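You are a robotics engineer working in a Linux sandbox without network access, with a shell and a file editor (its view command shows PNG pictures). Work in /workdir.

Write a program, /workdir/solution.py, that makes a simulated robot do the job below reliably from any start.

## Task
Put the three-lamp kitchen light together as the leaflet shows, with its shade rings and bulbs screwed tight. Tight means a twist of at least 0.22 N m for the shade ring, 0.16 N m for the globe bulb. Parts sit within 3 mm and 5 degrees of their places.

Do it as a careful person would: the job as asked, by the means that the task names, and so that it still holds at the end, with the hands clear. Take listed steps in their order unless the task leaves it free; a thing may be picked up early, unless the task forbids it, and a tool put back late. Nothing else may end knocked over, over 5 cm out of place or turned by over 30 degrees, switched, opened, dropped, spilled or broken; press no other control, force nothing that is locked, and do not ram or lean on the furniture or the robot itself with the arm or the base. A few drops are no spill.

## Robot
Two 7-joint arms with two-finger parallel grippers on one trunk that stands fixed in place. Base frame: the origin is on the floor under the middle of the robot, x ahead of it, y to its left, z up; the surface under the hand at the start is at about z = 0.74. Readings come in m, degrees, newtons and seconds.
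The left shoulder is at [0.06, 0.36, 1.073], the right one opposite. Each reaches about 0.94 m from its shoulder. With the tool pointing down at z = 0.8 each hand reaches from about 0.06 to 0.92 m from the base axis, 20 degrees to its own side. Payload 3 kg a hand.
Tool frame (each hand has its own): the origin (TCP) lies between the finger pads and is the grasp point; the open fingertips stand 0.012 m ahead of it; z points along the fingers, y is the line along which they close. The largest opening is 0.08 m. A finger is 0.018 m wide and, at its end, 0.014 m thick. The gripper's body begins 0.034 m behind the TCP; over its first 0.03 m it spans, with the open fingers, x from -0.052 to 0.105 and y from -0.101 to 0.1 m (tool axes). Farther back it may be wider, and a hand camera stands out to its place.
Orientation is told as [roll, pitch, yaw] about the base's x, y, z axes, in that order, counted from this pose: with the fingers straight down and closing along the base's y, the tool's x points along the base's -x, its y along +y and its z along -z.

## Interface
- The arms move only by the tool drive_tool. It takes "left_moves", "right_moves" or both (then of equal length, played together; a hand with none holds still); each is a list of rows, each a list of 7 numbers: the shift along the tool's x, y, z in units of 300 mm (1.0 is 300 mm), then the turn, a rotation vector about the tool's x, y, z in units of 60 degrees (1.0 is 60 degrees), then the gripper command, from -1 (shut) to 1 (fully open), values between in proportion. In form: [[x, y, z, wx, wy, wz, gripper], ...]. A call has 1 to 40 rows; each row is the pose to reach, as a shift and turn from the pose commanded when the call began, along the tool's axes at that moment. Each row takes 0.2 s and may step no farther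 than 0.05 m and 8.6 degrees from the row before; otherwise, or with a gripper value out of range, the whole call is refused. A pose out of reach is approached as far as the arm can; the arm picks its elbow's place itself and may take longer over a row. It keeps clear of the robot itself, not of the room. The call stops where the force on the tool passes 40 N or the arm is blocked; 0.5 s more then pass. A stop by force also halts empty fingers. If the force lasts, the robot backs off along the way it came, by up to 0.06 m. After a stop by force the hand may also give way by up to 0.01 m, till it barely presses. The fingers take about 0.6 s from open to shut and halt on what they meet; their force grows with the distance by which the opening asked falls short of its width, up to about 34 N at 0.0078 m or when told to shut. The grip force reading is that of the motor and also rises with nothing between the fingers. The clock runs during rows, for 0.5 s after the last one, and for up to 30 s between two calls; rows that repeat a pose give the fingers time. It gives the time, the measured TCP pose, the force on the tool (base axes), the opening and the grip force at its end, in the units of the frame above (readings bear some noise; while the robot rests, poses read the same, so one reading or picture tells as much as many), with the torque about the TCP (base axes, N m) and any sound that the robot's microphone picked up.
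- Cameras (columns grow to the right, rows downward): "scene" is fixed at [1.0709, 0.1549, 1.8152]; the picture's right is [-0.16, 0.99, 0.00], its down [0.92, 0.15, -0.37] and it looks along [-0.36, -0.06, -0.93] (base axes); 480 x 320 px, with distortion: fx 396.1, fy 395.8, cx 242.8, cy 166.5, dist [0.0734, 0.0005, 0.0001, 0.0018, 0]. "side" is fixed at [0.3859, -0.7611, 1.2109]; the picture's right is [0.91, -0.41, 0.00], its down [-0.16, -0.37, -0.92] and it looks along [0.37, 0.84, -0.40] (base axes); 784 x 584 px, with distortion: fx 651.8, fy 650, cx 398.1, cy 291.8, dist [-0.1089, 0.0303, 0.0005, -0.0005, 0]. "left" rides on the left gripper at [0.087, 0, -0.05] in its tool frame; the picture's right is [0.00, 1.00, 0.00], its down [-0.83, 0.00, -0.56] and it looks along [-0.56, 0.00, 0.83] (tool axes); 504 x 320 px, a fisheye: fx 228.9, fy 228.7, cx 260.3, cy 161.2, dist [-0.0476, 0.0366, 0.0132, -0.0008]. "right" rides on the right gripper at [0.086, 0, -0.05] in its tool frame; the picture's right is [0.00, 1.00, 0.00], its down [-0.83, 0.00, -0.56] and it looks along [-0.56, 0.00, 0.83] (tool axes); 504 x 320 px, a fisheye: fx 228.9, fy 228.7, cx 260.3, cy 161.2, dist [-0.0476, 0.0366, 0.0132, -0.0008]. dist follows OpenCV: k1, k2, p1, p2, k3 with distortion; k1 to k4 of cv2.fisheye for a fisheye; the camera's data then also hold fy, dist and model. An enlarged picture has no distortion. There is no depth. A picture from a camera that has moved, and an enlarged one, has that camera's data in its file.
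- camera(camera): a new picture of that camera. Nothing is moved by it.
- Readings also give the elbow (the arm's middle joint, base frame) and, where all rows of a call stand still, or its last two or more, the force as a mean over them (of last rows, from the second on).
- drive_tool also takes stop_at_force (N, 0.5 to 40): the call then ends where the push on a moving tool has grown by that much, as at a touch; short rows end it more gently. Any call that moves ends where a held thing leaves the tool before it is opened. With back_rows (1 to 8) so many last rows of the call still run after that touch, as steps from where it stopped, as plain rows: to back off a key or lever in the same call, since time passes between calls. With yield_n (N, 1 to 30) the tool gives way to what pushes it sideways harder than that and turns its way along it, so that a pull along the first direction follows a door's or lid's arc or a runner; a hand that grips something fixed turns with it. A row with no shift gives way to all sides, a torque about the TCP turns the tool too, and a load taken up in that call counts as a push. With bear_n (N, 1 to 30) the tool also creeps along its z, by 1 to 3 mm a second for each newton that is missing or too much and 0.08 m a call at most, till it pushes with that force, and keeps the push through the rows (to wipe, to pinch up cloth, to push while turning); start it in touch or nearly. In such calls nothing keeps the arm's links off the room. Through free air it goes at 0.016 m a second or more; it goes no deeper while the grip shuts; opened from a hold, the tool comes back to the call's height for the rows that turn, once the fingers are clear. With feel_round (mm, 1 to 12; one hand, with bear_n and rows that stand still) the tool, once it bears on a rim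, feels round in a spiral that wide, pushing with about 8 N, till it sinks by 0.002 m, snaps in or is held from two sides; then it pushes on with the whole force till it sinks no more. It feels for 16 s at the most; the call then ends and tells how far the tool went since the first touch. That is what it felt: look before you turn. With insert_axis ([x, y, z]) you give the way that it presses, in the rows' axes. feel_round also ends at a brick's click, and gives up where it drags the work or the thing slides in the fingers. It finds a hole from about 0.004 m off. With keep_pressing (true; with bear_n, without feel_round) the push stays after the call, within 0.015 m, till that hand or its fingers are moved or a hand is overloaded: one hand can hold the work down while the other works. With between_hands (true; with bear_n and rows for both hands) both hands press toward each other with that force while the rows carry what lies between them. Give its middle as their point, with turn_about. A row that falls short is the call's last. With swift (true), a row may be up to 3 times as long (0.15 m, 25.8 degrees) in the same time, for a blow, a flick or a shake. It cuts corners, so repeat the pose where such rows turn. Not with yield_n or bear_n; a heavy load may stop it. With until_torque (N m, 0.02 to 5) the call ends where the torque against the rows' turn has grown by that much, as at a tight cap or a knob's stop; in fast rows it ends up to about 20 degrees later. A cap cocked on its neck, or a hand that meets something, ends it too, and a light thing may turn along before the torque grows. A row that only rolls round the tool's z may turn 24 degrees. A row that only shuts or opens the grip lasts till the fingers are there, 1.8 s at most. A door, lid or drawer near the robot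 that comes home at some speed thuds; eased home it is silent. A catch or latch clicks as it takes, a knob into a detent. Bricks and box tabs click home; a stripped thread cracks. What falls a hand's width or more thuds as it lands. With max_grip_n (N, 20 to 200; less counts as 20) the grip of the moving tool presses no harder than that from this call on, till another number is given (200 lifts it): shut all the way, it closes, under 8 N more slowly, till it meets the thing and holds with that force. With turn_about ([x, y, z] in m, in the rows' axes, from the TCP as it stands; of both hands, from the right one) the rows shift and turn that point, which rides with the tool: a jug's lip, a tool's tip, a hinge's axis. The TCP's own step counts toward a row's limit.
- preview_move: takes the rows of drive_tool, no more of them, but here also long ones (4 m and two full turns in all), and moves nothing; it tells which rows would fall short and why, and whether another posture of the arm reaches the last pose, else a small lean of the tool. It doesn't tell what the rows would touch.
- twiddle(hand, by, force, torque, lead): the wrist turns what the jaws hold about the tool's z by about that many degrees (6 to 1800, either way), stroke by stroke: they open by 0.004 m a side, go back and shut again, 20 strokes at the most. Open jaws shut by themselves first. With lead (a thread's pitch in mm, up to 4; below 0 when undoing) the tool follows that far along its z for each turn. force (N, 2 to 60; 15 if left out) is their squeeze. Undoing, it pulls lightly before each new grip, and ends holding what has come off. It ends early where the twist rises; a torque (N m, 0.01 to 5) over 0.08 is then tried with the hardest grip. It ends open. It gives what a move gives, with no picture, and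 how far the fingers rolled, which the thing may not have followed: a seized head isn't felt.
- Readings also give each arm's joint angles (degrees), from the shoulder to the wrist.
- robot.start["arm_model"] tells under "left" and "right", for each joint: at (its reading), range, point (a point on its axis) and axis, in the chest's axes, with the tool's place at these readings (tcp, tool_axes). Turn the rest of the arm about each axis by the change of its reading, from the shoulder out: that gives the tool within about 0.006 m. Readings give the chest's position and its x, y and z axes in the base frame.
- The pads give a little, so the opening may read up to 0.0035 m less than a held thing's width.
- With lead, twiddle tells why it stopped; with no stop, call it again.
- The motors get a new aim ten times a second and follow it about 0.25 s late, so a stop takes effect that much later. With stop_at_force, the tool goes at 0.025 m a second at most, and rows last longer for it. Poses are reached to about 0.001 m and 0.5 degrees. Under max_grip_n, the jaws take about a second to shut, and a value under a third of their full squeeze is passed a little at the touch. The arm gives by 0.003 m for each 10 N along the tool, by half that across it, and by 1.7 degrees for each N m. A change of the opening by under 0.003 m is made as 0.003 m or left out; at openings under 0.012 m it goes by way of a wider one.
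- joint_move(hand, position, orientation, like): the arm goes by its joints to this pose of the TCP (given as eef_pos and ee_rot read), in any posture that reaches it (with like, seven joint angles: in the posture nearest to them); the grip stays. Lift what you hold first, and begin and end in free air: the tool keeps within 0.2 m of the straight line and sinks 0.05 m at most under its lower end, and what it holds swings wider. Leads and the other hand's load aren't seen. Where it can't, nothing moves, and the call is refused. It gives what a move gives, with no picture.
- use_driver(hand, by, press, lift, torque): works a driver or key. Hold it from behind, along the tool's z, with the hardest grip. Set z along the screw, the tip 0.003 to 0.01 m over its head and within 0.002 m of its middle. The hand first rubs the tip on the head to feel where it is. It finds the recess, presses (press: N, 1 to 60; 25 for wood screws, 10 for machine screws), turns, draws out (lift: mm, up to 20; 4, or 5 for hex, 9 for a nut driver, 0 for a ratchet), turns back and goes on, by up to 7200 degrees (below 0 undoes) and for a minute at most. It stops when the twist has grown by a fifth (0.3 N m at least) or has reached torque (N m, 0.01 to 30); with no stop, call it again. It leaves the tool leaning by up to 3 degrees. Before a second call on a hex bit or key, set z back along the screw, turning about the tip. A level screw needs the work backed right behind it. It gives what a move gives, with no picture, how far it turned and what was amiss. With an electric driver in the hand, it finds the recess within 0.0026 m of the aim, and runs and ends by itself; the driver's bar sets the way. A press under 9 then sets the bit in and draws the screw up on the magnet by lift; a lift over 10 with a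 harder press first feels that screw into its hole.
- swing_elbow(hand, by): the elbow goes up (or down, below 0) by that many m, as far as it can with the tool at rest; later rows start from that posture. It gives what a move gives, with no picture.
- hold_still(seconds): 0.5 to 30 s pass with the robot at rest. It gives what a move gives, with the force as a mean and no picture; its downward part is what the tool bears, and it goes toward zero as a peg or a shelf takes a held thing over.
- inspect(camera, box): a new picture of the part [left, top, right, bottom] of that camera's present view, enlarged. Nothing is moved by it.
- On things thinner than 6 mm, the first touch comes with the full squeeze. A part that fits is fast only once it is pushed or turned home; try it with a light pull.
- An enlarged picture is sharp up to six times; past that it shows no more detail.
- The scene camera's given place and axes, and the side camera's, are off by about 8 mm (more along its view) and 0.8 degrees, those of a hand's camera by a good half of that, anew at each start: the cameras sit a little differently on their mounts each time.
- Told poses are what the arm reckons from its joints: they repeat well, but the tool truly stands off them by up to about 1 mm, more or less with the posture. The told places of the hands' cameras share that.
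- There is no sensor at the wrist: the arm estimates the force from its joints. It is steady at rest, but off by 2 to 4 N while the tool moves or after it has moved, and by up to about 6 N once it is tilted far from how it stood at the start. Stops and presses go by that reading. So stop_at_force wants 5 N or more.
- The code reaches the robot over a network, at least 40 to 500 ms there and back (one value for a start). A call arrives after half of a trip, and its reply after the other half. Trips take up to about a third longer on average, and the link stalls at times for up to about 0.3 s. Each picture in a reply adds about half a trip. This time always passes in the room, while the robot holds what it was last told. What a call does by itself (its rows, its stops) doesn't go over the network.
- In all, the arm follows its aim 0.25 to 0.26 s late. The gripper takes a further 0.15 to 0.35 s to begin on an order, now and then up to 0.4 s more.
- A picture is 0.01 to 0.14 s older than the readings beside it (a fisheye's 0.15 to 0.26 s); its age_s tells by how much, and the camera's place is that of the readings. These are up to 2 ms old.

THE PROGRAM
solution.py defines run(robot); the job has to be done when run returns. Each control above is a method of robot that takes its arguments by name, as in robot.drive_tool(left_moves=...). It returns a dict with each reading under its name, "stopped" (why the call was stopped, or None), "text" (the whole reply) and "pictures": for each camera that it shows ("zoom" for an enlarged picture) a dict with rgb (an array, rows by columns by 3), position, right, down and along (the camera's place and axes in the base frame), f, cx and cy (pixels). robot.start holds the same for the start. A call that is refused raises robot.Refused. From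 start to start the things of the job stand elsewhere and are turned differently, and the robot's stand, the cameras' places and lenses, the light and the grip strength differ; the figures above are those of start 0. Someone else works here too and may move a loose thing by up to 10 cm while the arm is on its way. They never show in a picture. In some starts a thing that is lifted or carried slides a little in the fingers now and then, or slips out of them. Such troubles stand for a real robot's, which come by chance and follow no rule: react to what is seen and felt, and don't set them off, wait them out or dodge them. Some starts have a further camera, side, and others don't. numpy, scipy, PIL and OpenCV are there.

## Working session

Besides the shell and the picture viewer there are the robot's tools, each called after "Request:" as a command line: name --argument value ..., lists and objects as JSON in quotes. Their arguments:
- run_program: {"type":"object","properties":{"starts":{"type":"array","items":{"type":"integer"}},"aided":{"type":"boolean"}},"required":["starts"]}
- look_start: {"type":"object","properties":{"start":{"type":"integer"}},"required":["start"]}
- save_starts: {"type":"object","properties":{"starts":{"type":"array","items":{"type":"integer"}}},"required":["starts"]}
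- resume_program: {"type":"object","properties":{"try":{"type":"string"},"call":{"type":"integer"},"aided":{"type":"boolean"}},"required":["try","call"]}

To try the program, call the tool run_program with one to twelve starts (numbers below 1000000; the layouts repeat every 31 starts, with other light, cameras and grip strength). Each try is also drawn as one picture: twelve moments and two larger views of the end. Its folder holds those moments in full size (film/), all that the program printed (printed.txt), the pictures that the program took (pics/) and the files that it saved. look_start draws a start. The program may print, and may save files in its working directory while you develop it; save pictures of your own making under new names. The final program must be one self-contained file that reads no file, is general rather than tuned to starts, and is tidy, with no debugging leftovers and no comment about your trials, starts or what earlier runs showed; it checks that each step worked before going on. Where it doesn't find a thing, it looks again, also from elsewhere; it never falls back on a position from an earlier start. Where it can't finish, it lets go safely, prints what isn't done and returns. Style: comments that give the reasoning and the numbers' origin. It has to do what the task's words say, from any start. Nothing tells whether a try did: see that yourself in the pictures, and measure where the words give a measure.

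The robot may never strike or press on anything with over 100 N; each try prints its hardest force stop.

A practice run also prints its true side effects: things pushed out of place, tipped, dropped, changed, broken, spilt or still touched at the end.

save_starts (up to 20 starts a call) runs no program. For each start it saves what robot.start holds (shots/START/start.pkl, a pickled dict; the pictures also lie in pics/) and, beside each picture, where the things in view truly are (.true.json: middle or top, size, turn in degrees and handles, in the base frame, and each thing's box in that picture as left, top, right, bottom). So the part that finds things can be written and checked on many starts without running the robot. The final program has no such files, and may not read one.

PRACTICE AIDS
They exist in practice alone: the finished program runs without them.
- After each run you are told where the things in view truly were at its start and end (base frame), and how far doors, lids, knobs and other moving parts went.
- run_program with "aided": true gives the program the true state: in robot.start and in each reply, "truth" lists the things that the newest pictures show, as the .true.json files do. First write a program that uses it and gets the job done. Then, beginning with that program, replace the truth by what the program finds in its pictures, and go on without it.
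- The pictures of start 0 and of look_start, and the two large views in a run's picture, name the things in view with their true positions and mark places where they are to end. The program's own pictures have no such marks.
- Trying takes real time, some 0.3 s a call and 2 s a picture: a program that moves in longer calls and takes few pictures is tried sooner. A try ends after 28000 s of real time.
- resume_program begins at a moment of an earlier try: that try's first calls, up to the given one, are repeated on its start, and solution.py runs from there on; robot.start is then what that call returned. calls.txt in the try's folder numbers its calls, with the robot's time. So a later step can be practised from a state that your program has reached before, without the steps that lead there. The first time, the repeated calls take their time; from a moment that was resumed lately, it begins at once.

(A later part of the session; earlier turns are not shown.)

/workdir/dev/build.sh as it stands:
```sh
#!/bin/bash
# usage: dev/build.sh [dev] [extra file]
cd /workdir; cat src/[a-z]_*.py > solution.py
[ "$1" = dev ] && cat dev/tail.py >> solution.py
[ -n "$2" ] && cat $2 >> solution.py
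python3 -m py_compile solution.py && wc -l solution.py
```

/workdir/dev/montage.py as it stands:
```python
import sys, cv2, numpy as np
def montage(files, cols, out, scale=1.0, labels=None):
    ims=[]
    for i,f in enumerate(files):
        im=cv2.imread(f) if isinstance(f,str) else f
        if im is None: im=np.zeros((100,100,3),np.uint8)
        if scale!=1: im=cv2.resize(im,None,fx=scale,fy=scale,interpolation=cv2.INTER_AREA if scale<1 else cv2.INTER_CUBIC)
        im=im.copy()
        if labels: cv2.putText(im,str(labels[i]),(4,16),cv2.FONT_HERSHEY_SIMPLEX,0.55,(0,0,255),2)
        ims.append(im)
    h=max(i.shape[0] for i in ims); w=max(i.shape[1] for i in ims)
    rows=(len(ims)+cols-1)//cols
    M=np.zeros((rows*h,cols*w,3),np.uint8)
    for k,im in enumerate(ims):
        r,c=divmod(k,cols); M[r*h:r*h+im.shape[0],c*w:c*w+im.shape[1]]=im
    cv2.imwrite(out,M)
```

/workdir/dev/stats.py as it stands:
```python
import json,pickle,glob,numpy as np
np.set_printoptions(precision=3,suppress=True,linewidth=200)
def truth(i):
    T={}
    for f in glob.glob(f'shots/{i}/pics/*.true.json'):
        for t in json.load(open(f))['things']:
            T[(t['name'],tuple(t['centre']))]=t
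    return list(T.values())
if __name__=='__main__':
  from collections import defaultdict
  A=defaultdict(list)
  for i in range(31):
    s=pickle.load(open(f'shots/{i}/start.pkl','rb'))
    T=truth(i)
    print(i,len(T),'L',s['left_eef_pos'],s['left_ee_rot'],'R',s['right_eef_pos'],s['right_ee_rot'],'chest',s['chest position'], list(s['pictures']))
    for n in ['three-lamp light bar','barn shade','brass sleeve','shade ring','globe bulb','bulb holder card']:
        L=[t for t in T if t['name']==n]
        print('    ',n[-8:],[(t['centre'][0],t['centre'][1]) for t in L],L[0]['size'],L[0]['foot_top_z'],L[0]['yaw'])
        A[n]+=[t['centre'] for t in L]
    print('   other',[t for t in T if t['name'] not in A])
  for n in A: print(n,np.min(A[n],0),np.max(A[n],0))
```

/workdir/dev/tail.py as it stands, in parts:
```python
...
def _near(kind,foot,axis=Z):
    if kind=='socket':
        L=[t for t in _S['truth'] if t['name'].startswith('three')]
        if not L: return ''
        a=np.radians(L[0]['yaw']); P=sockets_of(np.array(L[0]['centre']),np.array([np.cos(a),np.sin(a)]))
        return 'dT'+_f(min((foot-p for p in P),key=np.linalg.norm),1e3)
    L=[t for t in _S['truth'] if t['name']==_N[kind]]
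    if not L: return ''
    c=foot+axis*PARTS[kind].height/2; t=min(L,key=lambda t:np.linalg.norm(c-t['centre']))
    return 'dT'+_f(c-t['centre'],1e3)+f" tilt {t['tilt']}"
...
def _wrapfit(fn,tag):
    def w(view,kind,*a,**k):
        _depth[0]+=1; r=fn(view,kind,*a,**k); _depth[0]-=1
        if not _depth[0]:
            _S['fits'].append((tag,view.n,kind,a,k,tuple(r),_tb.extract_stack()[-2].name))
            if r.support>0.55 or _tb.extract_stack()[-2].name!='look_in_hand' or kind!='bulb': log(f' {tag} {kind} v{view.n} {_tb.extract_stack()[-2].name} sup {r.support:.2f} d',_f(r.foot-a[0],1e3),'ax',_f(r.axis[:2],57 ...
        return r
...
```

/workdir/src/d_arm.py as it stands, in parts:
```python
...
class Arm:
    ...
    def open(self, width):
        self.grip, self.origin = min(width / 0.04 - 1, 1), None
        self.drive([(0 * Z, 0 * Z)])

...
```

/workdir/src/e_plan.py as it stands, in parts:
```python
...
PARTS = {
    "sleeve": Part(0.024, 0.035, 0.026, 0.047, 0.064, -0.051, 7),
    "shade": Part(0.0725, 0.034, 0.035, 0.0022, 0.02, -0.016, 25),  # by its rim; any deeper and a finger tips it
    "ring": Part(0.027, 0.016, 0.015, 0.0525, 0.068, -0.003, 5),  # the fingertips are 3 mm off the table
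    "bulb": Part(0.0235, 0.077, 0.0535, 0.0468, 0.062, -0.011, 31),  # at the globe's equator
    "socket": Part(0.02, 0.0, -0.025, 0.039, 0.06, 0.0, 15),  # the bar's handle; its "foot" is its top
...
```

```bash
cd /workdir && cat src/f_job.py
```

```text
# ---------------------------------------------------------------- the job

STEPS = ("sleeve", "shade", "ring", "bulb")
GENTLE, FIRM, HARD = 22, 28, 200  # N of grip
# In m. home: the foot against the socket's top when it is tight; grasp: the TCP above the foot while
# screwing, for a ring so high that the fingers stay off the shade; grip: for the last turn, less on glass.
Thread = namedtuple("Thread", "pitch home grasp grip")
THREADS = {"ring": Thread(0.003, -0.014, 0.0205, HARD), "bulb": Thread(0.0036, -0.022, 0.0535, FIRM)}
# N m. The 0.22 and 0.16 asked for, with a margin for the reading's noise and for the thread's own friction;
# from about 0.8 on, the bar would turn on the table.
TIGHT = 0.38
PITCHES = (0, -12, 12, -24, 24)
# Where the left hand stands to look over the table, and where else if something is missing.
LOOKOUTS = (((0.68, 0.12), (0.68, 0.4), (0.62, -0.16)), ((0.56, 0.0), (0.74, 0.26), (0.58, 0.46), (0.52, -0.26)))


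class Job:
    def __init__(self, robot):
        readings = dict(robot.start)
        self.left, self.right = Arm(robot, "left", readings), Arm(robot, "right", readings)
        self.sockets = None
        self.loose = []
        self.card = []
        self.front = self.strange = None
        self.done = {kind: set() for kind in STEPS}
        self.offered = set()  # (kind, socket) where a part may have been left unfinished

    # ---- knowing where things are

    def use(self, arm):
        (self.right if arm is self.left else self.left).park()
        if arm.wound:
            arm.park()
        if not arm.calibrated:
            if self.sockets is None:
                self.sockets = self.bar_in_view(arm)
            arm.calibrate(self.sockets[arm.distance(self.sockets).argmin()])
        return arm

    def overview(self, arm, x, y):
        arm.grip = 1
        arm.travel(arm.upright(arm.within_reach(np.array([x, y, OVERVIEW])), -arm.heading([x, y])), within=0.015)
        return Map(arm.look())

    def bar_in_view(self, arm):
        for x, y in [(0.68, 0.12), (0.72, 0.25), (0.62, -0.05)]:
            found = self.overview(arm, x, y).bar()
            if found:
                return sockets_of(*found)
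        raise Setback("the bar is not to be seen")

    def locate_bar(self):
        if not self.left.calibrated:
            self.sockets = None
        arm = self.use(self.left)
        fits = [search(arm.look(socket, 0.05), "socket", socket, 0.015) for socket in self.bar_in_view(arm)]
        sockets = np.array([result.foot for result in fits])
        if np.abs(apart(sockets[1:], sockets[:-1]) - SOCKET_PITCH).max() > 0.004:
            raise Setback("the sockets are not clear to see")
        self.sockets = sockets

    def survey(self):
        """Find all parts that are not in their places yet."""
        arm = self.use(self.left)
        left_over = list(filter(None, (self.look_at_socket(arm, kind, k) for kind, k in self.offered)))
        maps = []
        for places in LOOKOUTS:
            maps += [self.overview(arm, x, y) for x, y in places]
            self.front = self.front or max(m.front() for m in maps)
            self.loose = list(left_over)
            for kind in ("shade", "sleeve", "ring", "bulb"):
                z = BULB_IN_CARD if kind == "bulb" else TABLE
                for _, foot in sorted((seen for m in maps for seen in m.parts(kind, z)), key=lambda seen: -seen[0]):
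                    taken = np.array(bar_columns(self.sockets) + [thing.column() for thing in self.loose])
                    free = np.all(apart(taken, foot) > taken[:, 2] + PARTS[kind].radius - 0.015)
                    if self.missing(kind) and free and foot[0] > self.front:
                        self.loose.append(Thing(kind, foot))
            if not any(map(self.missing, STEPS)):
                break
        if not self.card:  # 200 x 64 x 24 mm, under the three bulbs
            self.card = [[*thing.foot[:2], 0.046, TABLE + 0.024] for thing in self.things("bulb")]
        if self.strange is None:
            known = np.max([m.flat("wood", TABLE) for m in maps], axis=0) > 0.5
            for x, y, radius, top in self.columns():  # with what each hides behind it
                known |= apart(GRID, [x, y]) < radius + 0.01 + min(top - TABLE, 0.04)
            other = cv2.morphologyEx((~known & (GRID[..., 0] > self.front + 0.03)).astype(np.uint8),
                                     cv2.MORPH_OPEN, np.ones((11, 11)))
            self.strange = cv2.distanceTransform(1 - other, cv2.DIST_L2, 5) * CELL

    def things(self, kind):
        return [thing for thing in self.loose if thing.kind == kind]

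    def missing(self, kind):
        return len(self.things(kind)) + len(self.done[kind]) < 3

    def columns(self, without=None, sockets=None, shades=None):
        """All that stands on the table, now or with the bar elsewhere or with more shades on it."""
        sockets = self.sockets if sockets is None else sockets
        return (bar_columns(sockets, self.done["shade"] if shades is None else shades) + self.card
                + [[*sockets[k, :2], PARTS["bulb"].radius, SOCKET_TOP + 0.055] for k in self.done["bulb"]]
                + [thing.column() for thing in self.loose if thing is not without])

    def look_at_socket(self, arm, kind, k):
        """The part of that kind on a socket, as seen from just above; None if there is none."""
        part, foot = PARTS[kind], self.sockets[k] + PARTS[kind].seat * Z
        height = max(foot[2] + part.height, SOCKET_TOP) + 0.04
        if apart(arm.position, foot) < part.radius + 0.01 and arm.position[2] < height:
            arm.go(Pose(at(arm.position, height), arm.rotation))
        else:
            arm.grip = 1
            arm.travel(arm.upright(arm.within_reach(at(foot, height))))
        middle = foot + 0.6 * part.height * Z
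        view = arm.look(middle, part.radius + 0.025)
        found = max((fit(view, kind, foot + dz * Z, Z, [0.005 * X, 0.005 * Y, 0.005 * Z], [4 * X, 4 * Y], middle + dz * Z)
                     for dz in (-0.009, 0, 0.009)), key=lambda result: result.support)
        # The socket's own edges can stand in for half of an outline; a shade's white on white shows little more.
        return Thing(kind, found.foot, found.axis) if found.support > (0.38 if kind == "shade" else 0.54) else None

    def level_on(self, thing, k):
        """How high a part's foot is against the socket's top, if it sits centred and straight."""
        level = thing.foot[2] - SOCKET_TOP
        # That far down the socket itself centres it, even if the bar has shifted under a twist.
        centred = apart(thing.middle, self.sockets[k]) < (0.012 if level < -0.008 else 0.004)
        return level if centred and angle(thing.axis, Z) < 9 else np.inf

    # ---- single moves

    def take(self, arm, thing):
        """Grip a part where it stands."""
        kind, part = thing.kind, PARTS[thing.kind]
        self.use(arm)
        pose = taking(arm, kind, thing.foot, self.columns(thing), PITCHES).pose
        if pose is None:
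            raise Setback(f"the {arm.side} hand has no room at the {kind}")
        rise = max(thing.foot[2] + part.height + 0.03, TABLE + 0.07) - pose.position[2]
        back = rise * pose.rotation[:, 2] / pose.rotation[2, 2]  # leaning fingers have to come in lengthwise
        arm.grip = part.gape / 0.04 - 1
        arm.travel(Pose(pose.position + back, pose.rotation))
        # This last look comes only now, because someone may have moved the part meanwhile.
        found = search(arm.look(thing.middle, part.radius + 0.025), kind, thing.foot, 0.012)
        if found.support < 0.45:
            raise Setback(f"the {kind} is no longer where it was")
        pose = Pose(pose.position + found.foot - thing.foot, pose.rotation)
        thing.foot = found.foot
        if apart(pose.position + back, arm.position) > 0.002:
            arm.go(Pose(pose.position + back, pose.rotation))
        if arm.touch(pose) > 0.003:
            raise Setback(f"the fingers met something beside the {kind}")
        arm.shut(GENTLE if kind == "bulb" else HARD)
        self.check_hold(arm, kind)
        if thing in self.loose:
            self.loose.remove(thing)
            arm.origin = pose
        return Held(kind, arm.rotation.T @ (thing.foot - arm.position), arm.rotation.T @ Z)

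    @staticmethod
    def check_hold(arm, kind):
        if abs(arm.width - PARTS[kind].width) > 0.004:
            raise Setback(f"the {kind} is not in the fingers (opening {arm.width / MM:.1f} mm)")

    @staticmethod
    def look_in_hand(arm, held):
        """The pads fix a part along y, but it can slide and swivel between them, and a shade droops."""
        kind, position, rotation = held.kind, arm.position, arm.rotation
        x, y, z = rotation.T
        view = arm.look(position + rotation @ held.foot, 0.1) if kind == "shade" else arm.look(position + 0.026 * z, 0.06)
        turns = [{"shade": 6, "bulb": 7}.get(kind, 1.5) * x, 10 * y]
        fits = []
        # A globe may lie any way in the fingers, as after leaning in its card; one fit does not span that.
        for a, b in itertools.product((-12, 0, 12) if kind == "bulb" else (0,), repeat=2):
            tipped = turn(a * x + b * y) @ rotation
            fits.append(fit(view, "held bulb" if kind == "bulb" else kind, position + tipped @ held.foot,
                            tipped @ held.axis, [0.006 * x, 0.001 * y, 0.008 * z], turns, pivot=position))
        found = max(fits, key=lambda result: result.support * len(result.pixels))
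        if found.support < 0.4:
            raise Setback(f"the {kind} has slid far in the fingers")
        return view, Held(kind, rotation.T @ (found.foot - position), rotation.T @ found.axis)

    def bring(self, arm, held, foot, peek=0.0):
        """Carry a part to above a place; gives the picture there and how the part now lies in the hand."""
        kind = held.kind
        for _ in range(2):
            pose = placing(arm, held, foot, self.columns()).pose
            if pose is None:
                raise Setback(f"the {arm.side} hand has no room to set the {kind} down")
            arm.travel(Pose(at(pose.position - peek * pose.rotation[:, 0], TRAVEL), pose.rotation))
            self.check_hold(arm, kind)
            view, held = self.look_in_hand(arm, held)
            if angle(arm.rotation @ held.axis, Z) < 6:  # or else the hand has to lean anew, and looks again
                break
        return view, held

    def put_down(self, arm, held, spot):
        _, held = self.bring(arm, held, spot)
        pose = righted(arm.levelled(), held, spot)
        arm.go(Pose(at(pose.position, TRAVEL), pose.rotation), Pose(pose.position + 0.02 * Z, pose.rotation))
        if arm.touch(pose) > 0.004:
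            raise Setback(f"the {held.kind} did not get down to the table")
        arm.open(PARTS[held.kind].gape)
        self.loose.append(Thing(held.kind, spot))
        return self.loose[-1]

    def put_on(self, arm, held, k):
        """Lower the held part over or into a socket and let go of it there."""
        kind, part = held.kind, PARTS[held.kind]
        for _ in range(4):
            # A shade hides the socket under it, so the hand first stops to one side.
            view, held = self.bring(arm, held, self.sockets[k] + part.seat * Z, 0.075 if kind == "shade" else 0)
            if kind == "shade":
                view = arm.look(self.sockets[k], 0.04)
            socket = search(view, "socket", self.sockets[k], 0.006)
            if socket.support < 0.5:
                socket = search(arm.look(self.sockets[k], 0.05), "socket", self.sockets[k], 0.025)
            if socket.support < 0.5:
                raise Setback("the socket is not where it was")
            self.sockets[k] = socket.foot
            self.offered.add((kind, k))
            pose = righted(arm.levelled(), held, socket.foot + part.seat * Z)
            arm.go(Pose(at(pose.position, TRAVEL), pose.rotation),
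                   Pose(pose.position + (0.008 - part.seat) * Z, pose.rotation), within=0.0012)
            if arm.touch(pose) < 0.002:
                self.check_hold(arm, kind)
                arm.open(part.gape)
                return
        raise Setback(f"the {kind} does not go on")

    def screw(self, arm, kind, k, level):
        """Screw a part down from that level, in strokes of the wrist, until it is tight."""
        part, thread, socket = PARTS[kind], THREADS[kind], self.sockets[k]
        lowest, seated = thread.home + 0.0015, False
        for _ in range(16):
            place = socket + (max(level, lowest) + thread.grasp) * Z
            if apart(arm.position, place) > 0.02 or arm.position[2] > place[2] + 0.02:
                arm.grip = part.gape / 0.04 - 1
                arm.travel(arm.upright(place + 0.035 * Z))
                if arm.touch(arm.upright(place)) > 0.003:
                    raise Setback(f"the fingers met something beside the {kind}")
            arm.go(Pose(place, arm.levelled()), within=0.004)
            arm.roll(arm.wrist - arm.wrist_range[1], arm.aim.position[2] - place[2])
            arm.go(Pose(place, arm.levelled()), within=0.001)
            start, stopped = arm.wrist, None
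            if seated:
                twist = self.tighten(arm, kind)
                if twist > TIGHT:
                    print(f"The {SIDES[k]} {kind} took a twist of {twist:.2f} N m.")
                    return
            else:
                arm.shut(GENTLE)
                self.check_hold(arm, kind)
                stroke = start - arm.wrist_range[0] - 15
                stopped = arm.roll(stroke, np.clip(level - lowest, 0, thread.pitch * stroke / 360),
                                   step=20, until_torque=0.32)
                arm.open(part.gape)
            turned = start - arm.wrist
            level -= thread.pitch * turned / 360
            # Noise also ends a stroke now and then, but seldom near the thread's end or at its very start.
            seated = stopped and (level < lowest or turned < 35)
        raise Setback(f"the {kind} does not come tight")

    def tighten(self, arm, kind):
        """Give a seated part its last degrees; tells the twist that it bore in the end.

        A stop by torque is of no use here: the hand overruns it and swings back, which loosens the part
        again. So it only steps forward, through more than one of a ring's twelve flats if need be.
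        """
        idle = arm.twist
        arm.shut(THREADS[kind].grip)
        self.check_hold(arm, kind)
        for _ in range(16):
            arm.roll(2.5)
            if arm.twist - idle > TIGHT + 0.12:
                break
        loaded = arm.twist
        arm.open(PARTS[kind].gape)
        return loaded - arm.twist  # the arm has not moved in between, so the offset drops out

    # ---- making room

    def room_at(self, kind, foot, columns):
        """The room that the better placed hand has for taking a part there without leaning."""
        return max(taking(arm, kind, foot, columns).room for arm in (self.left, self.right))

    def set_aside(self, arm, thing, sockets, shades):
        """Move a part to where the left hand can take it once the bar is there and has those shades."""
        kind, radius = thing.kind, PARTS[thing.kind].radius
        spots = np.c_[GRID[::5, ::5].reshape(-1, 2), np.full(GRID[::5, ::5, 0].size, TABLE)]
        spots = spots[(spots[:, 0] > self.front + radius + 0.015) & (lookup(self.strange, spots) > radius + 0.07)
                      & (np.maximum(arm.distance(spots), self.left.distance(spots)) < REACH - 0.01)]
        now, later = self.columns(thing), self.columns(thing, sockets, shades)
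        columns = np.array(now + later)
        gap = np.minimum((apart(spots[:, None], columns) - columns[:, 2]).min(1),
                         swept_gaps(spots, self.sockets, sockets[None])[0]) - radius
        spots, gap = spots[gap > 0.015], gap[gap > 0.015]
        costs = apart(spots, thing.foot) + 10 * np.maximum(0.035 - gap, 0)
        last = bar_columns(sockets, range(3)) + later if kind == "ring" else later
        best = (np.inf, None)
        for k in costs.argsort():
            if costs[k] < best[0]:
                rooms = [taking(hand, kind, spots[k], among).room
                         for hand, among in ((arm, now), (self.left, later), (self.left, last))]
                cost = costs[k] + ramp(-np.array(rooms), -0.014, -0.004) @ [1, 1, 0.4]
                if cost < best[0] and min(rooms[:2]) > 0.002:
                    best = (cost, spots[k])
        if best[1] is None:
            raise Setback(f"there is no free place for the {kind}")
        return self.put_down(arm, self.take(arm, thing), best[1])

    def hand_for(self, thing, handicap):
        """The hand that takes a part more easily, with a handicap for the right one; None if neither can."""
        costs = [taking(arm, thing.kind, thing.foot, self.columns(thing), PITCHES).cost for arm in (self.left, self.right)]
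        if min(costs) < np.inf:
            return self.left if costs[0] < costs[1] + handicap else self.right
        return None

    def clear_away(self, things, sockets, shades):
        """Set parts aside, first those that a hand gets at."""
        while things:
            free = [thing for thing in things if self.hand_for(thing, 0)]
            if not free:
                raise Setback(f"no hand has room at the {things[0].kind}")
            things.remove(free[0])
            self.set_aside(self.hand_for(free[0], 3), free[0], sockets, shades)

    def place_bar(self):
        """Lift the bar by its middle socket to where both hands can work on it."""
        for _ in range(3):
            if max(self.left.distance(self.sockets).max(), self.right.distance(self.sockets[RIGHT])) < REACH + 0.003:
                return
            goal = plan_bar(self.sockets, self.loose, self.card, self.strange, [self.left.shoulder, self.right.shoulder])
            self.clear_away([thing for thing in self.things("sleeve") + self.things("ring")
                             if swept_gaps(thing.foot[None], self.sockets, goal[None])[0, 0] < PARTS[thing.kind].radius + 0.008
                             or self.room_at(thing.kind, thing.foot, bar_columns(goal)) < 0.005], goal, ())
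            arm, handle = self.left, Thing("socket", self.sockets[MIDDLE])
            self.take(arm, handle)
            before, after = (unit(s[LEFT] - s[RIGHT]) for s in (self.sockets, goal))
            start = arm.aim
            end = Pose(start.position + goal[MIDDLE] - handle.foot,
                       turn(np.degrees(np.arcsin(np.cross(before, after)))) @ start.rotation)
            lift = 0.013 * Z  # its 15 N pull the arm down by 5 mm of this
            stopped = arm.follow([Pose(start.position + lift, start.rotation), Pose(end.position + lift, end.rotation), end],
                                 speed=0.015)
            if stopped:
                arm.touch(Pose(at(arm.position, end.position[2]), arm.rotation))
            arm.open(PARTS["socket"].gape)
            self.locate_bar()
        raise Setback("the bar does not get within reach")

    def free_rings(self):
        """Rings that would end under a shade's rim could not be taken, so they move out first."""
        self.clear_away([thing for thing in sorted(self.things("ring"), key=lambda thing: thing.foot[0])
                         if self.room_at("ring", thing.foot, self.columns(thing, shades=range(3))) < 0.006],
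                        self.sockets, range(3))

    # ---- the leaflet's steps

    def fetch(self, kind, k):
        """Take a part for a socket; gives the hand that has it and how it holds it."""
        # First what was left on the light. The right socket gets what lies worst for the left hand.
        for thing in sorted(self.things(kind), key=lambda thing: (
                thing.foot[2] < TABLE + 0.03, self.left.distance(thing.foot) * (-1 if k == RIGHT else 1))):
            arm = self.hand_for(thing, 1 if k == RIGHT else 15 if kind == "bulb" else 3)
            if arm is self.right and k != RIGHT:
                if kind == "bulb":  # it cannot stand on the table, so the right socket holds it for the left hand
                    self.put_on(arm, self.take(arm, thing), RIGHT)
                    thing = Thing(kind, self.sockets[RIGHT] + PARTS[kind].seat * Z)
                    self.loose.append(thing)
                else:
                    thing = self.set_aside(arm, thing, self.sockets, self.done["shade"])
                arm = self.left
            if arm:
                return arm, self.take(arm, thing)
        raise Setback(f"no {kind} is to be seen that a hand can take")

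    def install(self, kind, k):
        seat = PARTS[kind].seat
        levels = {thing: self.level_on(thing, k) for thing in self.things(kind)}
        thing = min(levels, key=levels.get, default=None)
        if thing and abs(levels[thing] - seat + 0.006) < 0.009:  # on already, and perhaps screwed part way
            self.loose.remove(thing)
            self.sockets[k] = at(thing.middle, SOCKET_TOP)
            arm, level = self.use(self.left), levels[thing]
        else:
            arm, held = self.fetch(kind, k)
            self.put_on(arm, held, k)
            level = seat
        if kind in THREADS:
            self.screw(arm, kind, k, level)
        found = self.look_at_socket(arm, kind, k)
        home = THREADS[kind].home if kind in THREADS else seat
        # The fingers have felt a screwed part in its place, and glare can hide a globe before its shade.
        if abs(self.level_on(found, k) - home) > 0.0025 if found else kind not in THREADS:
            raise Setback(f"the {kind} does not sit right")
        self.done[kind].add(k)
        self.offered.discard((kind, k))

    def let_go(self):
        """Empty the hands: what is still held goes back to where it was taken."""
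        for arm in (self.left, self.right):
            if arm.grip < 0:
                try:
                    if arm.origin and arm.width > 0.001 and arm.reading("finger_force") > 5:
                        arm.travel(Pose(arm.origin.position + 0.025 * Z, arm.origin.rotation))
                        arm.touch(arm.origin)
                except Setback:
                    arm.touch(Pose(at(arm.position, TABLE + 0.015), arm.rotation))
                arm.open(min(arm.width + 0.016, 0.08))

    def insist(self, step, *arguments):
        """Do a step; after a setback, see afresh where everything is and try again."""
        for attempt in range(6):
            try:
                if attempt:
                    self.let_go()
                    if not self.done["shade"] and not self.offered:
                        self.locate_bar()
                    self.survey()
                return step(*arguments)
            except Setback as setback:
                print(f"Setback: {setback}")
        raise Setback("a step failed six times")

    def assemble(self):
        self.insist(self.locate_bar)
        self.insist(self.survey)
        self.insist(self.place_bar)
        for kind in STEPS:
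            if kind == "shade":
                self.insist(self.free_rings)
            # The right socket stays free for passing bulbs on, and so gets its own last.
            for k in (LEFT, MIDDLE, RIGHT) if kind == "bulb" else (RIGHT, MIDDLE, LEFT):
                self.insist(self.install, kind, k)


def run(robot):
    job = Job(robot)
    for action in (job.assemble, job.let_go, job.left.park, job.right.park):
        try:
            action()
        except (Setback, robot.Refused) as trouble:
            print(f"Could not {action.__name__.replace('_', ' ')}: {trouble}")
    undone = [f"{side} {kind}" for kind in STEPS for k, side in enumerate(SIDES) if k not in job.done[kind]]
    print("Not done: " + ", ".join(undone) if undone else "The light is assembled, with rings and bulbs tight.")
```

```bash
cd /workdir && cat dev/x_lean.py && ls dev runs | head -80 && cat dev/t6.py && cat dev/ld.py
```

```text
def _assemble(s):
    s.locate_bar(); s.survey(); arm=s.use(s.right)
    part=PARTS['shade']; th=min(s.things('shade'),key=lambda t:t.foot[1])
    for lean in (14,25,38):
        try:
            R=arm.upright(th.foot,90).rotation; place=th.foot+part.grasp*Z-arm.outward*part.radius*R[:,1]
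            R=turn(lean*unit(np.cross(place-arm.shoulder,Z)))@R
            back=0.04*R[:,2]/R[2,2]; arm.grip=part.gape/0.04-1
            arm.travel(Pose(place+back,R))
            f=search(arm.look(th.middle,0.1),'shade',th.foot,0.012); place=place+f.foot-th.foot; th.foot=f.foot
            arm.go(Pose(place+back,R)); log('REST',arm.touch(Pose(place,R))); 
            arm.look(th.middle,0.1); T=lambda:min([t for t in _S['truth'] if t['name']=='barn shade'],key=lambda t:t['centre'][1])
            log('SHADE before',lean,T()); arm.shut(HARD); arm.look(th.middle,0.1); log('SHADE shut',lean,T())
            arm.go(Pose(place+0.06*Z,R)); arm.look(th.middle+0.06*Z,0.1); log('SHADE up',lean,T(),arm.width)
            arm.go(Pose(place+0.02*Z,R)); arm.touch(Pose(place,R)); arm.open(part.gape); arm.go(Pose(place+back,R))
            th.foot=search(arm.look(th.middle,0.1),'shade',th.foot,0.024).foot
        except Setback as e:
            print(lean,e); arm.open(0.03)
    part=PARTS['bulb']
    def card():
        arm.robot.camera(camera='scene'); return [t for t in _S['truth'] if 'card' in t['name']][0]
    for n in range(8):
        c=card(); a=np.radians(c['yaw']); u=np.array([np.cos(a),np.sin(a),0]); w=np.cross(Z,u); end=(1,-1)[n%2]
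        if c['tilt']>3: break
        hole=at(c['centre'],BULB_IN_CARD)+0.065*end*u; d=[end*u,-end*u,w,end*u,end*u,-w,end*u+w,end*u][n]; d=unit(d)
        try:
            th=min(s.things('bulb'),key=lambda t:apart(t.foot,hole)); th.foot=hole
            pose=taking(arm,'bulb',hole,s.columns(th)).pose; arm.grip=part.gape/0.04-1
            arm.travel(Pose(pose.position+0.05*Z,pose.rotation)); arm.go(pose); arm.shut(GENTLE)
            T=turn(14*np.cross(Z,d)); pivot=hole+0.01*Z
            arm.go(Pose(pivot+T@(pose.position-pivot),T@pose.rotation)); arm.open(part.gape)
            arm.go(Pose(arm.position+0.05*Z,arm.rotation)); arm.travel(Pose(pose.position+0.053*Z,pose.rotation))
            view=arm.look(th.middle,0.0485); f=search(view,'bulb',hole,0.012)
            g=fit(view,'bulb',f.foot,Z,[0.002*X,0.002*Y],[15*X,15*Y],f.foot+part.grasp*Z)
            t=min([t for t in _S['truth'] if t['name']=='globe bulb'],key=lambda t:apart(t['centre'],hole))
            pose=Pose(g.foot+part.grasp*g.axis,pose.rotation); arm.go(Pose(pose.position+0.05*Z,pose.rotation)); arm.touch(pose); arm.shut(GENTLE)
            held=Held('bulb',arm.rotation.T@(g.foot-arm.position),arm.rotation.T@g.axis)
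            axial=n in(3,4,5,6)
            if axial: arm.go(Pose(arm.aim.position+0.025*g.axis,arm.aim.rotation))
            arm.go(Pose(at(arm.aim.position,0.87),arm.aim.rotation)); c2=card()
            _,h=s.look_in_hand(arm,held)
            log('LEANING',n,'axial' if axial else 'straight','true',t['tilt'],'sup',round(f.support,2),round(g.support,2),'fit',_f(g.axis[:2],57.3),'hand',_f((arm.rotation@h.axis)[:2],57.3),'card',_f(np.array(c2['centre'])-c['centre'],1e3),c2['tilt'])
            if c2['tilt']>3: break
            a=np.radians(c2['yaw']); hole=at(c2['centre'],BULB_IN_CARD)+0.065*end*np.array([np.cos(a),np.sin(a),0])
            p=righted(arm.levelled(),h,hole); arm.go(Pose(p.position+0.03*Z,p.rotation),within=0.001); log('REST',arm.touch(p)); arm.open(part.gape)
            arm.go(Pose(p.position+0.05*Z,p.rotation))
        except Setback as e:
            print(n,e); arm.open(0.07)
Job.assemble=_assemble
dev:
base.py
build.sh
cal1.py
geo.py
ld.py
mkbulb.py
montage.py
reach.py
scr.py
stats.py
t1.py
t10.py
t11.py
t12.py
t13.py
t14.py
t15.py
t2.py
t3.py
t4.py
t5.py
t6.py
t7.py
t8.py
t9.py
tail.py
x_lean.py
x_probe.py
x_slip.py
x_tight.py

runs:
003_start0
004_start0
005_start0
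006_start0
007_start0
008_start0
009_start0
010_start0
011_start17
011_start19
011_start24
012_start1
012_start8
013_start11
013_start12
013_start18
013_start2
013_start22
013_start28
013_start3
013_start6
013_start7
013_start8
014_start0
014_start3
014_start31
014_start34
014_start37
014_start39
014_start6
014_start62
014_start65
014_start68
014_start70
014_start8
015_start10
015_start13
015_start14
015_start15
015_start16
015_start20
015_start21
015_start23
015_start27
015_start4
015_start5
015_start9
import sys,pickle,time; sys.path.insert(0,'dev')
exec(open('solution.py').read().split('# ======== DEV')[0])
from stats import truth
N={'brass sleeve':'sleeve','shade ring':'ring','barn shade':'shade','globe bulb':'bulb'}
class Rb: pass
def sim(i,seed=0):
    rng=np.random.default_rng(seed+i)
    r=Rb(); r.start=pickle.load(open(f'shots/{i}/start.pkl','rb')); J=Job(r); out=[]
    T=truth(i); b=[t for t in T if t['name'].startswith('three')][0]; a=np.radians(b['yaw']); u=-np.array([np.cos(a),np.sin(a),0])
    J.sockets=sockets_of(np.array(b['centre']),u)
    J.loose=[Thing(N[t['name']],at(np.array(t['centre'])+rng.normal(0,.002,3),t['foot_top_z'][0])) for t in T if t['name'] in N]
    J.card=[[*t.foot[:2],.046,.764] for t in J.things('bulb')]; J.front=.546
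    J.strange=np.ones(GRID.shape[:2])
    for t in T:
        if t['name'] not in N and not t['name'].startswith(('three','bulb hol','leaf')): J.strange=np.minimum(J.strange,np.maximum(apart(GRID,t['centre'])-max(t['size'][:2])/2,0))
    def take(arm,th):
        c=taking(arm,th.kind,th.foot,J.columns(th),PITCHES)
        if c.pose is None: raise Setback('no room '+th.kind)
        lean=angle(-c.pose.rotation[:,2],Z)
        out.append(f"{arm.side[0].upper()}{th.kind[:2]}{c.room*1e3:.0f}"+(f'/{lean:.0f}' if lean>1 else ''))
        if th in J.loose: J.loose.remove(th)
        return Held(th.kind,c.pose.rotation.T@(th.foot-c.pose.position),c.pose.rotation.T@Z)
    def put_down(arm,held,spot):
        c=placing(arm,held,spot,J.columns())
        if c.pose is None: raise Setback('no room down')
        out.append(f'>aside{c.room*1e3:.0f}'); J.loose.append(Thing(held.kind,spot)); return J.loose[-1]
    def put_on(arm,held,k):
        c=placing(arm,held,J.sockets[k]+PARTS[held.kind].seat*Z,J.columns())
        if c.pose is None: raise Setback('no room on '+held.kind)
        if c.room<.015: out.append(f'>on{c.room*1e3:.0f}')
    J.take,J.put_down,J.put_on=take,put_down,put_on
    try:
        if not max(J.left.distance(J.sockets).max(), J.right.distance(J.sockets[RIGHT])) < REACH + 0.003:
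            goal=plan_bar(J.sockets,J.loose,J.card,J.strange,[J.left.shoulder,J.right.shoulder])
            J.clear_away([t for t in J.things("sleeve")+J.things("ring") if swept_gaps(t.foot[None],J.sockets,goal[None])[0,0]<PARTS[t.kind].radius+.008 or J.room_at(t.kind,t.foot,bar_columns(goal))<.005],goal,())
            take(J.left,Thing('socket',J.sockets[MIDDLE])); J.sockets=goal+[*rng.normal(0,.0015,2),0]
        for kind in STEPS:
            if kind=='shade': J.free_rings()
            out.append('|')
            for k in (LEFT,MIDDLE,RIGHT) if kind=='bulb' else (RIGHT,MIDDLE,LEFT):
                arm,held=J.fetch(kind,k); put_on(arm,held,k); J.done[kind].add(k)
    except Setback as e: out.append('FAIL '+str(e))
    return ' '.join(out)
def f(i):
    t=time.time(); s=sim(i,int(sys.argv[1]) if len(sys.argv)>1 else 0); return f'{i} {time.time()-t:.0f}s {s}'
if __name__=='__main__':
    from multiprocessing import Pool
    for l in Pool(6).imap(f,range(31)): print(l)
import sys,pickle,time,glob; sys.path.insert(0,'dev')
exec(open('solution.py').read().split('# ======== DEV')[0])
from montage import montage
np.set_printoptions(precision=1,suppress=True,linewidth=200)
NM={'sleeve':'brass sleeve','ring':'shade ring','shade':'barn shade','bulb':'globe bulb'}
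def dbg(d): return pickle.load(open(d+'/dbg.pkl','rb'))
def view(d,D,n):
    v=D['views'][n]; F=[f for f in sorted(glob.glob(f'{d}/pics/*.png'),key=lambda f:int(f.split('/')[-1].split('_')[0])) if '/000_' not in f]; assert len(F)==len(D['views']); f=F[sorted(D['views']).index(n)]
    return View(dict(v['lens'],rgb=cv2.imread(f)[...,::-1]),v['eye'],v['axes'])
def tr(D,n,kind,p):
    L=[t for t in D['views'][n]['truth'] if t['name']==NM[kind]]
    return min(L,key=lambda t:np.linalg.norm(p-t['centre'])) if L else None
def draw(v,kind,f,big=1):
    im=np.ascontiguousarray(v.lens['rgb'][...,::-1])
    if big!=1: im=cv2.resize(im,None,fx=big,fy=big,interpolation=cv2.INTER_CUBIC)
    if f is None: return im
    P,_=outline(SHAPES[kind],f.foot,f.axis,v.eye)
    for u in v.project(P): cv2.circle(im,tuple(np.rint(((u+.5)*big-.5)*16).astype(int).tolist()),20,(0,0,255),-1,cv2.LINE_AA,4)
    for u in f.pixels: cv2.circle(im,tuple(np.rint(((u+.5)*big-.5)*16).astype(int).tolist()),14,(0,255,0),-1,cv2.LINE_AA,4)
    return im
```

```bash
cd /workdir && python3 - <<'E'
import re
p='dev/tail.py'; s=open(p).read()
s=s.replace("'bulb':'globe bulb'}","'bulb':'globe bulb','held bulb':'globe bulb'}")
s=s.replace("c=foot+axis*PARTS[kind].height/2;","c=foot+axis*PARTS[kind.split()[-1]].height/2;")
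s=s.replace("or kind!='bulb'","or kind!='held bulb'")
open(p,'w').write(s)
p='dev/x_lean.py'; s=open(p).read()
a=s.index("    part=PARTS['shade']"); b=s.index("    part=PARTS['bulb']")
open('dev/x_lean2.py','w').write(s[:a]+s[b:])
E
ls runs | tail -20; ls runs/022_start206; grep -n "c[0-9]* " runs/022_start206/log.txt | head -5; tail -20 runs/022_start206/log.txt; dev/build.sh dev dev/x_lean2.py
```

```text
018_start126
018_start30
019_start200
019_start201
019_start202
019_start203
019_start204
019_start205
019_start206
019_start207
019_start208
019_start209
019_start210
019_start211
021_start2
021_start202
021_start206
021_start207
022_start202
022_start206
calls.txt
dbg.pkl
film
film.png
log.txt
pics
printed.txt
solution.py
2:   0.0   c1 r n10  [469.6 -499.7 1050.2] [0.0 0.0 -18.8] J [-9 -19 -10 142 -4 57 3] F [0.6 0.9 -0.3] Tz -0.05 w 80.0 0.1  
3:   2.6   c2 l n8  [680.0 119.8 1059.9] [0.0 0.0 0.0] J [15 21 8 91 -3 68 23] F [0.1 -0.3 1.9] Tz 0.01 w 80.0 0.1  
5:   4.8   c4 l n12  [778.2 290.5 934.3] [0.2 0.0 -5.5] J [3 39 4 82 -3 59 2] F [0.5 -0.3 2.2] Tz 0.12 w 80.0 0.0  
7:   8.3   c6 l n13  [790.0 292.3 889.9] [-0.1 0.1 -75.2] J [-6 46 15 79 -13 57 -63] F [0.0 -1.5 2.0] Tz 0.06 w 80.0 0.1  
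9:  12.1   c8 l n6  [783.0 321.2 985.4] [-0.1 0.1 -75.2] J [-9 37 16 78 -11 66 -67] F [-1.4 -0.4 1.1] Tz 0.03 w 80.0 0.1  
         ~~~~^^^^^^^^^^^
  File "solution.py", line 1153, in run
    action()
    ~~~~~~^^
  File "solution.py", line 1269, in _assemble
    _,h=s.look_in_hand(arm,held)
        ~~~~~~~~~~~~~~^^^^^^^^^^
  File "solution.py", line 887, in look_in_hand
    fits.append(fit(view, "held bulb" if kind == "bulb" else kind, position + tipped @ held.foot,
                ~~~^^^^^^^^^^^^^^^^^^^^^^^^^^^^^^^^^^^^^^^^^^^^^^^^^^^^^^^^^^^^^^^^^^^^^^^^^^^^^^
                    tipped @ held.axis, [0.006 * x, 0.001 * y, 0.008 * z], turns, pivot=position))
                    ^^^^^^^^^^^^^^^^^^^^^^^^^^^^^^^^^^^^^^^^^^^^^^^^^^^^^^^^^^^^^^^^^^^^^^^^^^^^^
  File "solution.py", line 1203, in w
    if r.support>0.55 or _tb.extract_stack()[-2].name!='look_in_hand' or kind!='bulb': log(f' {tag} {kind} v{view.n} {_tb.extract_stack()[-2].name} sup {r.support:.2f} d',_f(r.foot-a[0],1e3),'ax',_f(r.axis[:2],57.3),_near(kind,r.foot,r.axis))
                                                                                                                                                                                                                        ~~~~~^^^^^^^^^^^^^^^^^^^^
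  File "solution.py", line 1175, in _near
    L=[t for t in _S['truth'] if t['name']==_N[kind]]
                                            ~~^^^^^^
KeyError: 'held bulb'

1261 solution.py
```

Request:
run_program --starts '[206,202,207]' --aided true

```text
start 206: the program ran to its end; ended at 323 s after 200 calls; force stops 0; side effects: none; picture: runs/023_start206/film.png
truly, at the start (base frame, m): three-lamp light bar middle [0.784, 0.129, 0.793], turned -93.0 degrees; brass sleeve middle [0.629, 0.335, 0.757], turned -90.0 degrees; barn shade middle [0.662, 0.478, 0.757], turned -79.0 degrees; brass sleeve middle [0.655, 0.245, 0.757], turned -108.0 degrees; barn shade middle [0.874, 0.475, 0.757], turned -112.0 degrees; brass sleeve middle [0.631, 0.167, 0.757], turned -79.0 degrees; barn shade middle [0.844, -0.275, 0.757], turned -59.0 degrees; shade ring middle [0.608, 0.086, 0.748], turned -95.0 degrees; globe bulb middle [0.645, -0.161, 0.783], turned -106.0 degrees; shade ring middle [0.622, 0.002, 0.748], turned -97.0 degrees; globe bulb middle [0.627, -0.224, 0.783], turned -106.0 degrees; shade ring middle [0.64, -0.075, 0.748], turned -90.0 degrees; globe bulb middle [0.609, -0.286, 0.783], turned -106.0 degrees; bulb holder card middle [0.627, -0.224, 0.752], turned -106.0 degrees
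truly, at the end (base frame, m): three-lamp light bar middle [0.784, 0.129, 0.793], turned -93.0 degrees; brass sleeve middle [0.629, 0.335, 0.757], turned -90.0 degrees; barn shade middle [0.662, 0.478, 0.757], turned -79.0 degrees; brass sleeve middle [0.655, 0.245, 0.757], turned -108.0 degrees; barn shade middle [0.874, 0.475, 0.757], turned -112.0 degrees; brass sleeve middle [0.631, 0.167, 0.757], turned -79.0 degrees; barn shade middle [0.844, -0.275, 0.757], turned -59.0 degrees; shade ring middle [0.608, 0.086, 0.748], turned -95.0 degrees; globe bulb middle [0.646, -0.162, 0.783], turned -106.0 degrees; shade ring middle [0.622, 0.002, 0.748], turned -97.0 degrees; globe bulb middle [0.629, -0.225, 0.783], turned -105.0 degrees; shade ring middle [0.64, -0.075, 0.748], turned -90.0 degrees; globe bulb middle [0.613, -0.287, 0.783], turned -105.0 degrees; bulb holder card middle [0.629, -0.225, 0.752], turned -105.0 degrees
323 Not done: left sleeve, middle sleeve, right sleeve, left shade, middle shade, right shade, left ring, middle ring, right ring, left bulb, middle bulb,

start 202: the program ran to its end; ended at 317 s after 200 calls; force stops 0; side effects: none; picture: runs/023_start202/film.png
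truly, at the start (base frame, m): three-lamp light bar middle [0.794, 0.117, 0.793], turned -94.0 degrees; brass sleeve middle [0.651, 0.336, 0.757], turned -72.0 degrees; barn shade middle [0.671, 0.515, 0.757], turned -97.0 degrees; brass sleeve middle [0.608, 0.241, 0.757], turned -83.0 degrees; barn shade middle [0.851, 0.476, 0.757], turned -94.0 degrees; brass sleeve middle [0.682, 0.211, 0.757], turned -88.0 degrees; barn shade middle [0.82, -0.293, 0.757], turned -93.0 degrees; shade ring middle [0.648, 0.112, 0.748], turned -76.0 degrees; globe bulb middle [0.674, -0.163, 0.783], turned -86.0 degrees; shade ring middle [0.604, -0.003, 0.748], turned -84.0 degrees; globe bulb middle [0.678, -0.228, 0.783], turned -86.0 degrees; shade ring middle [0.676, -0.078, 0.748], turned -89.0 degrees; globe bulb middle [0.682, -0.293, 0.783], turned -86.0 degrees; bulb holder card middle [0.678, -0.228, 0.752], turned -86.0 degrees
truly, at the end (base frame, m): three-lamp light bar middle [0.794, 0.117, 0.793], turned -94.0 degrees; brass sleeve middle [0.651, 0.336, 0.757], turned -72.0 degrees; barn shade middle [0.671, 0.515, 0.757], turned -97.0 degrees; brass sleeve middle [0.608, 0.241, 0.757], turned -83.0 degrees; barn shade middle [0.851, 0.476, 0.757], turned -94.0 degrees; brass sleeve middle [0.682, 0.211, 0.757], turned -88.0 degrees; barn shade middle [0.82, -0.293, 0.757], turned -93.0 degrees; shade ring middle [0.648, 0.112, 0.748], turned -76.0 degrees; globe bulb middle [0.674, -0.158, 0.783], turned -86.0 degrees; shade ring middle [0.604, -0.003, 0.748], turned -84.0 degrees; globe bulb middle [0.678, -0.224, 0.783], turned -86.0 degrees; shade ring middle [0.676, -0.078, 0.748], turned -89.0 degrees; globe bulb middle [0.683, -0.288, 0.783], turned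 -87.0 degrees
317 Not done: left sleeve, middle sleeve, right sleeve, left shade, middle shade, right shade, left ring, middle ring, right ring, left bulb, middle bulb,

start 207: the program ran to its end; ended at 370 s after 199 calls; force stops 0; side effects: none; picture: runs/023_start207/film.png
truly, at the start (base frame, m): three-lamp light bar middle [0.806, 0.07, 0.793], turned -82.0 degrees; brass sleeve middle [0.6, 0.33, 0.757], turned -71.0 degrees; barn shade middle [0.635, 0.497, 0.757], turned -87.0 degrees; brass sleeve middle [0.685, 0.245, 0.757], turned -95.0 degrees; barn shade middle [0.85, 0.47, 0.757], turned -108.0 degrees; brass sleeve middle [0.597, 0.198, 0.757], turned -100.0 degrees; barn shade middle [0.858, -0.294, 0.757], turned -100.0 degrees; shade ring middle [0.681, 0.167, 0.748], turned -74.0 degrees; globe bulb middle [0.662, -0.167, 0.783], turned -88.0 degrees; shade ring middle [0.683, 0.031, 0.748], turned -73.0 degrees; globe bulb middle [0.665, -0.232, 0.783], turned -88.0 degrees; shade ring middle [0.596, -0.023, 0.748], turned -102.0 degrees; globe bulb middle [0.667, -0.297, 0.783], turned -88.0 degrees; bulb holder card middle [0.665, -0.232, 0.752], turned -88.0 degrees
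truly, at the end (base frame, m): three-lamp light bar middle [0.806, 0.07, 0.793], turned -82.0 degrees; brass sleeve middle [0.6, 0.33, 0.757], turned -71.0 degrees; barn shade middle [0.635, 0.497, 0.757], turned -87.0 degrees; brass sleeve middle [0.685, 0.245, 0.757], turned -95.0 degrees; barn shade middle [0.85, 0.47, 0.757], turned -108.0 degrees; brass sleeve middle [0.597, 0.198, 0.757], turned -100.0 degrees; barn shade middle [0.858, -0.294, 0.757], turned -100.0 degrees; shade ring middle [0.681, 0.167, 0.748], turned -74.0 degrees; globe bulb middle [0.662, -0.168, 0.783], turned -89.0 degrees; shade ring middle [0.683, 0.031, 0.748], turned -73.0 degrees; globe bulb middle [0.665, -0.233, 0.783], turned -87.0 degrees; shade ring middle [0.596, -0.023, 0.748], turned -102.0 degrees; globe bulb middle [0.668, -0.297, 0.783], turned -86.0 degrees; bulb holder card middle [0.665, -0.233, 0.752], turned -87.0 degrees
370 Not done: left sleeve, middle sleeve, right sleeve, left shade, middle shade, right shade, left ring, middle ring, right ring, left bulb, middle bulb,
```

```bash
cd /workdir && for s in 206 202 207; do grep -h "LEANING\|REST\|PRINT" runs/023_start$s/log.txt | cut -c1-220; echo; done
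```

```text
  87.2 LEANING 0 straight true 14 sup 1.0 1.0 fit [0.3 -1.0] hand [-1.1 -13.6] card [0.0 -1.0 0.0] 0
  91.6 REST 0.0003194852616953472
 118.0 LEANING 1 straight true 14 sup 1.0 1.0 fit [0.4 -0.2] hand [-3.1 -13.1] card [0.0 -1.0 0.0] 0
 122.2 REST 0.0004495616455814613
 149.5 LEANING 2 straight true 8 sup 0.97 0.93 fit [-2.2 -0.8] hand [7.2 -4.3] card [1.0 -1.0 0.0] 0
 153.7 REST 0.0008802993362117383
 181.8 LEANING 3 axial true 14 sup 0.92 0.9 fit [3.6 0.4] hand [4.3 12.8] card [0.0 1.0 0.0] 0
 186.1 REST 0.0005493777825634435
 214.7 LEANING 4 axial true 14 sup 1.0 1.0 fit [0.3 -0.3] hand [-4.2 -12.9] card [0.0 0.0 0.0] 0
 219.0 REST 0.000631244377683799
 247.6 LEANING 5 axial true 14 sup 0.96 1.0 fit [-0.5 -1.3] hand [-13.1 3.3] card [0.0 0.0 0.0] 0
 252.2 REST 0.0008637121005733408
 280.2 LEANING 6 axial true 15 sup 0.95 0.98 fit [-1.9 -1.4] hand [8.0 -13.5] card [0.0 0.0 0.0] 0
 284.4 REST 0.00044319584911856736
 311.4 LEANING 7 straight true 14 sup 0.88 0.92 fit [3.1 2.3] hand [3.2 13.0] card [1.0 1.0 0.0] 0
 316.4 REST 0.00040576533368732467
 323.2 PRINT Not done: left sleeve, middle sleeve, right sleeve, left shade, middle shade, right shade, left ring, middle ring, right ring, left bulb, middle bulb, right bulb

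  86.2 LEANING 0 straight true 14 sup 1.0 1.0 fit [0.0 -0.1] hand [1.6 -13.2] card [0.0 -1.0 0.0] 0
  90.5 REST 0.0001260753131574338
 117.1 LEANING 1 straight true 14 sup 1.0 1.0 fit [-0.0 0.1] hand [2.0 -13.5] card [0.0 0.0 0.0] 0
 121.5 REST 0.0008989761319341161
 147.7 LEANING 2 straight true 14 sup 0.93 0.95 fit [-0.1 -1.6] hand [13.4 1.9] card [1.0 0.0 0.0] 0
 151.8 REST 0.00043729467035842254
 179.9 LEANING 3 axial true 14 sup 0.93 0.95 fit [-4.5 -1.0] hand [-1.6 13.7] card [0.0 0.0 0.0] 0
 184.1 REST 0.000406323143911654
 211.5 LEANING 4 axial true 14 sup 1.0 1.0 fit [0.2 0.1] hand [1.6 -13.1] card [0.0 0.0 0.0] 0
 215.6 REST 0.00014790737584340007
 243.0 LEANING 5 axial true 14 sup 0.98 0.98 fit [-0.3 -0.5] hand [-13.3 -1.8] card [0.0 1.0 0.0] 0
 247.2 REST 0.0002192109687939775
 275.1 LEANING 6 axial true 19 sup 1.0 1.0 fit [-0.5 -1.0] hand [14.5 -12.5] card [0.0 1.0 0.0] 0
 279.4 REST 0.0003875772352354661
 305.5 LEANING 7 straight true 14 sup 0.92 0.97 fit [3.4 -4.3] hand [-1.4 13.2] card [0.0 3.0 0.0] 0
 309.6 REST 0.0006174296986992562
 317.3 PRINT Not done: left sleeve, middle sleeve, right sleeve, left shade, middle shade, right shade, left ring, middle ring, right ring, left bulb, middle bulb, right bulb

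 101.7 LEANING 0 straight true 14 sup 1.0 1.0 fit [-0.0 -0.0] hand [-1.3 -13.2] card [0.0 -2.0 0.0] 0
 107.0 REST 0.0003510474844264093
 137.5 LEANING 1 straight true 14 sup 1.0 1.0 fit [0.1 0.1] hand [0.2 -13.6] card [0.0 -1.0 0.0] 0
 142.8 REST 0.0002756369675567247
 173.2 LEANING 2 straight true 14 sup 0.93 0.93 fit [-1.4 -0.9] hand [13.6 -2.0] card [1.0 0.0 0.0] 0
 178.5 REST 0.00034906722460894044
 209.9 LEANING 3 axial true 14 sup 0.9 0.8 fit [-3.7 -4.7] hand [0.4 13.1] card [0.0 0.0 0.0] 0
 215.2 REST 0.00017770155189991037
 247.0 LEANING 4 axial true 14 sup 1.0 1.0 fit [0.6 -0.0] hand [1.6 -13.5] card [0.0 0.0 0.0] 0
 252.3 REST 0.0006242352585783903
 283.8 LEANING 5 axial true 14 sup 1.0 1.0 fit [0.0 -0.6] hand [-14.0 -0.3] card [-1.0 0.0 0.0] 0
 289.1 REST 0.0008062364120290248
 321.2 LEANING 6 axial true 16 sup 0.94 0.98 fit [-1.0 -0.7] hand [12.0 -10.9] card [0.0 0.0 0.0] 0
 326.7 REST 0.0003358283333088187
 356.7 LEANING 7 straight true 14 sup 0.97 0.9 fit [0.6 -4.0] hand [-0.4 13.4] card [0.0 2.0 0.0] 0
 362.0 REST 0.0006243812117371115
 369.9 PRINT Not done: left sleeve, middle sleeve, right sleeve, left shade, middle shade, right shade, left ring, middle ring, right ring, left bulb, middle bulb, right bulb
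```

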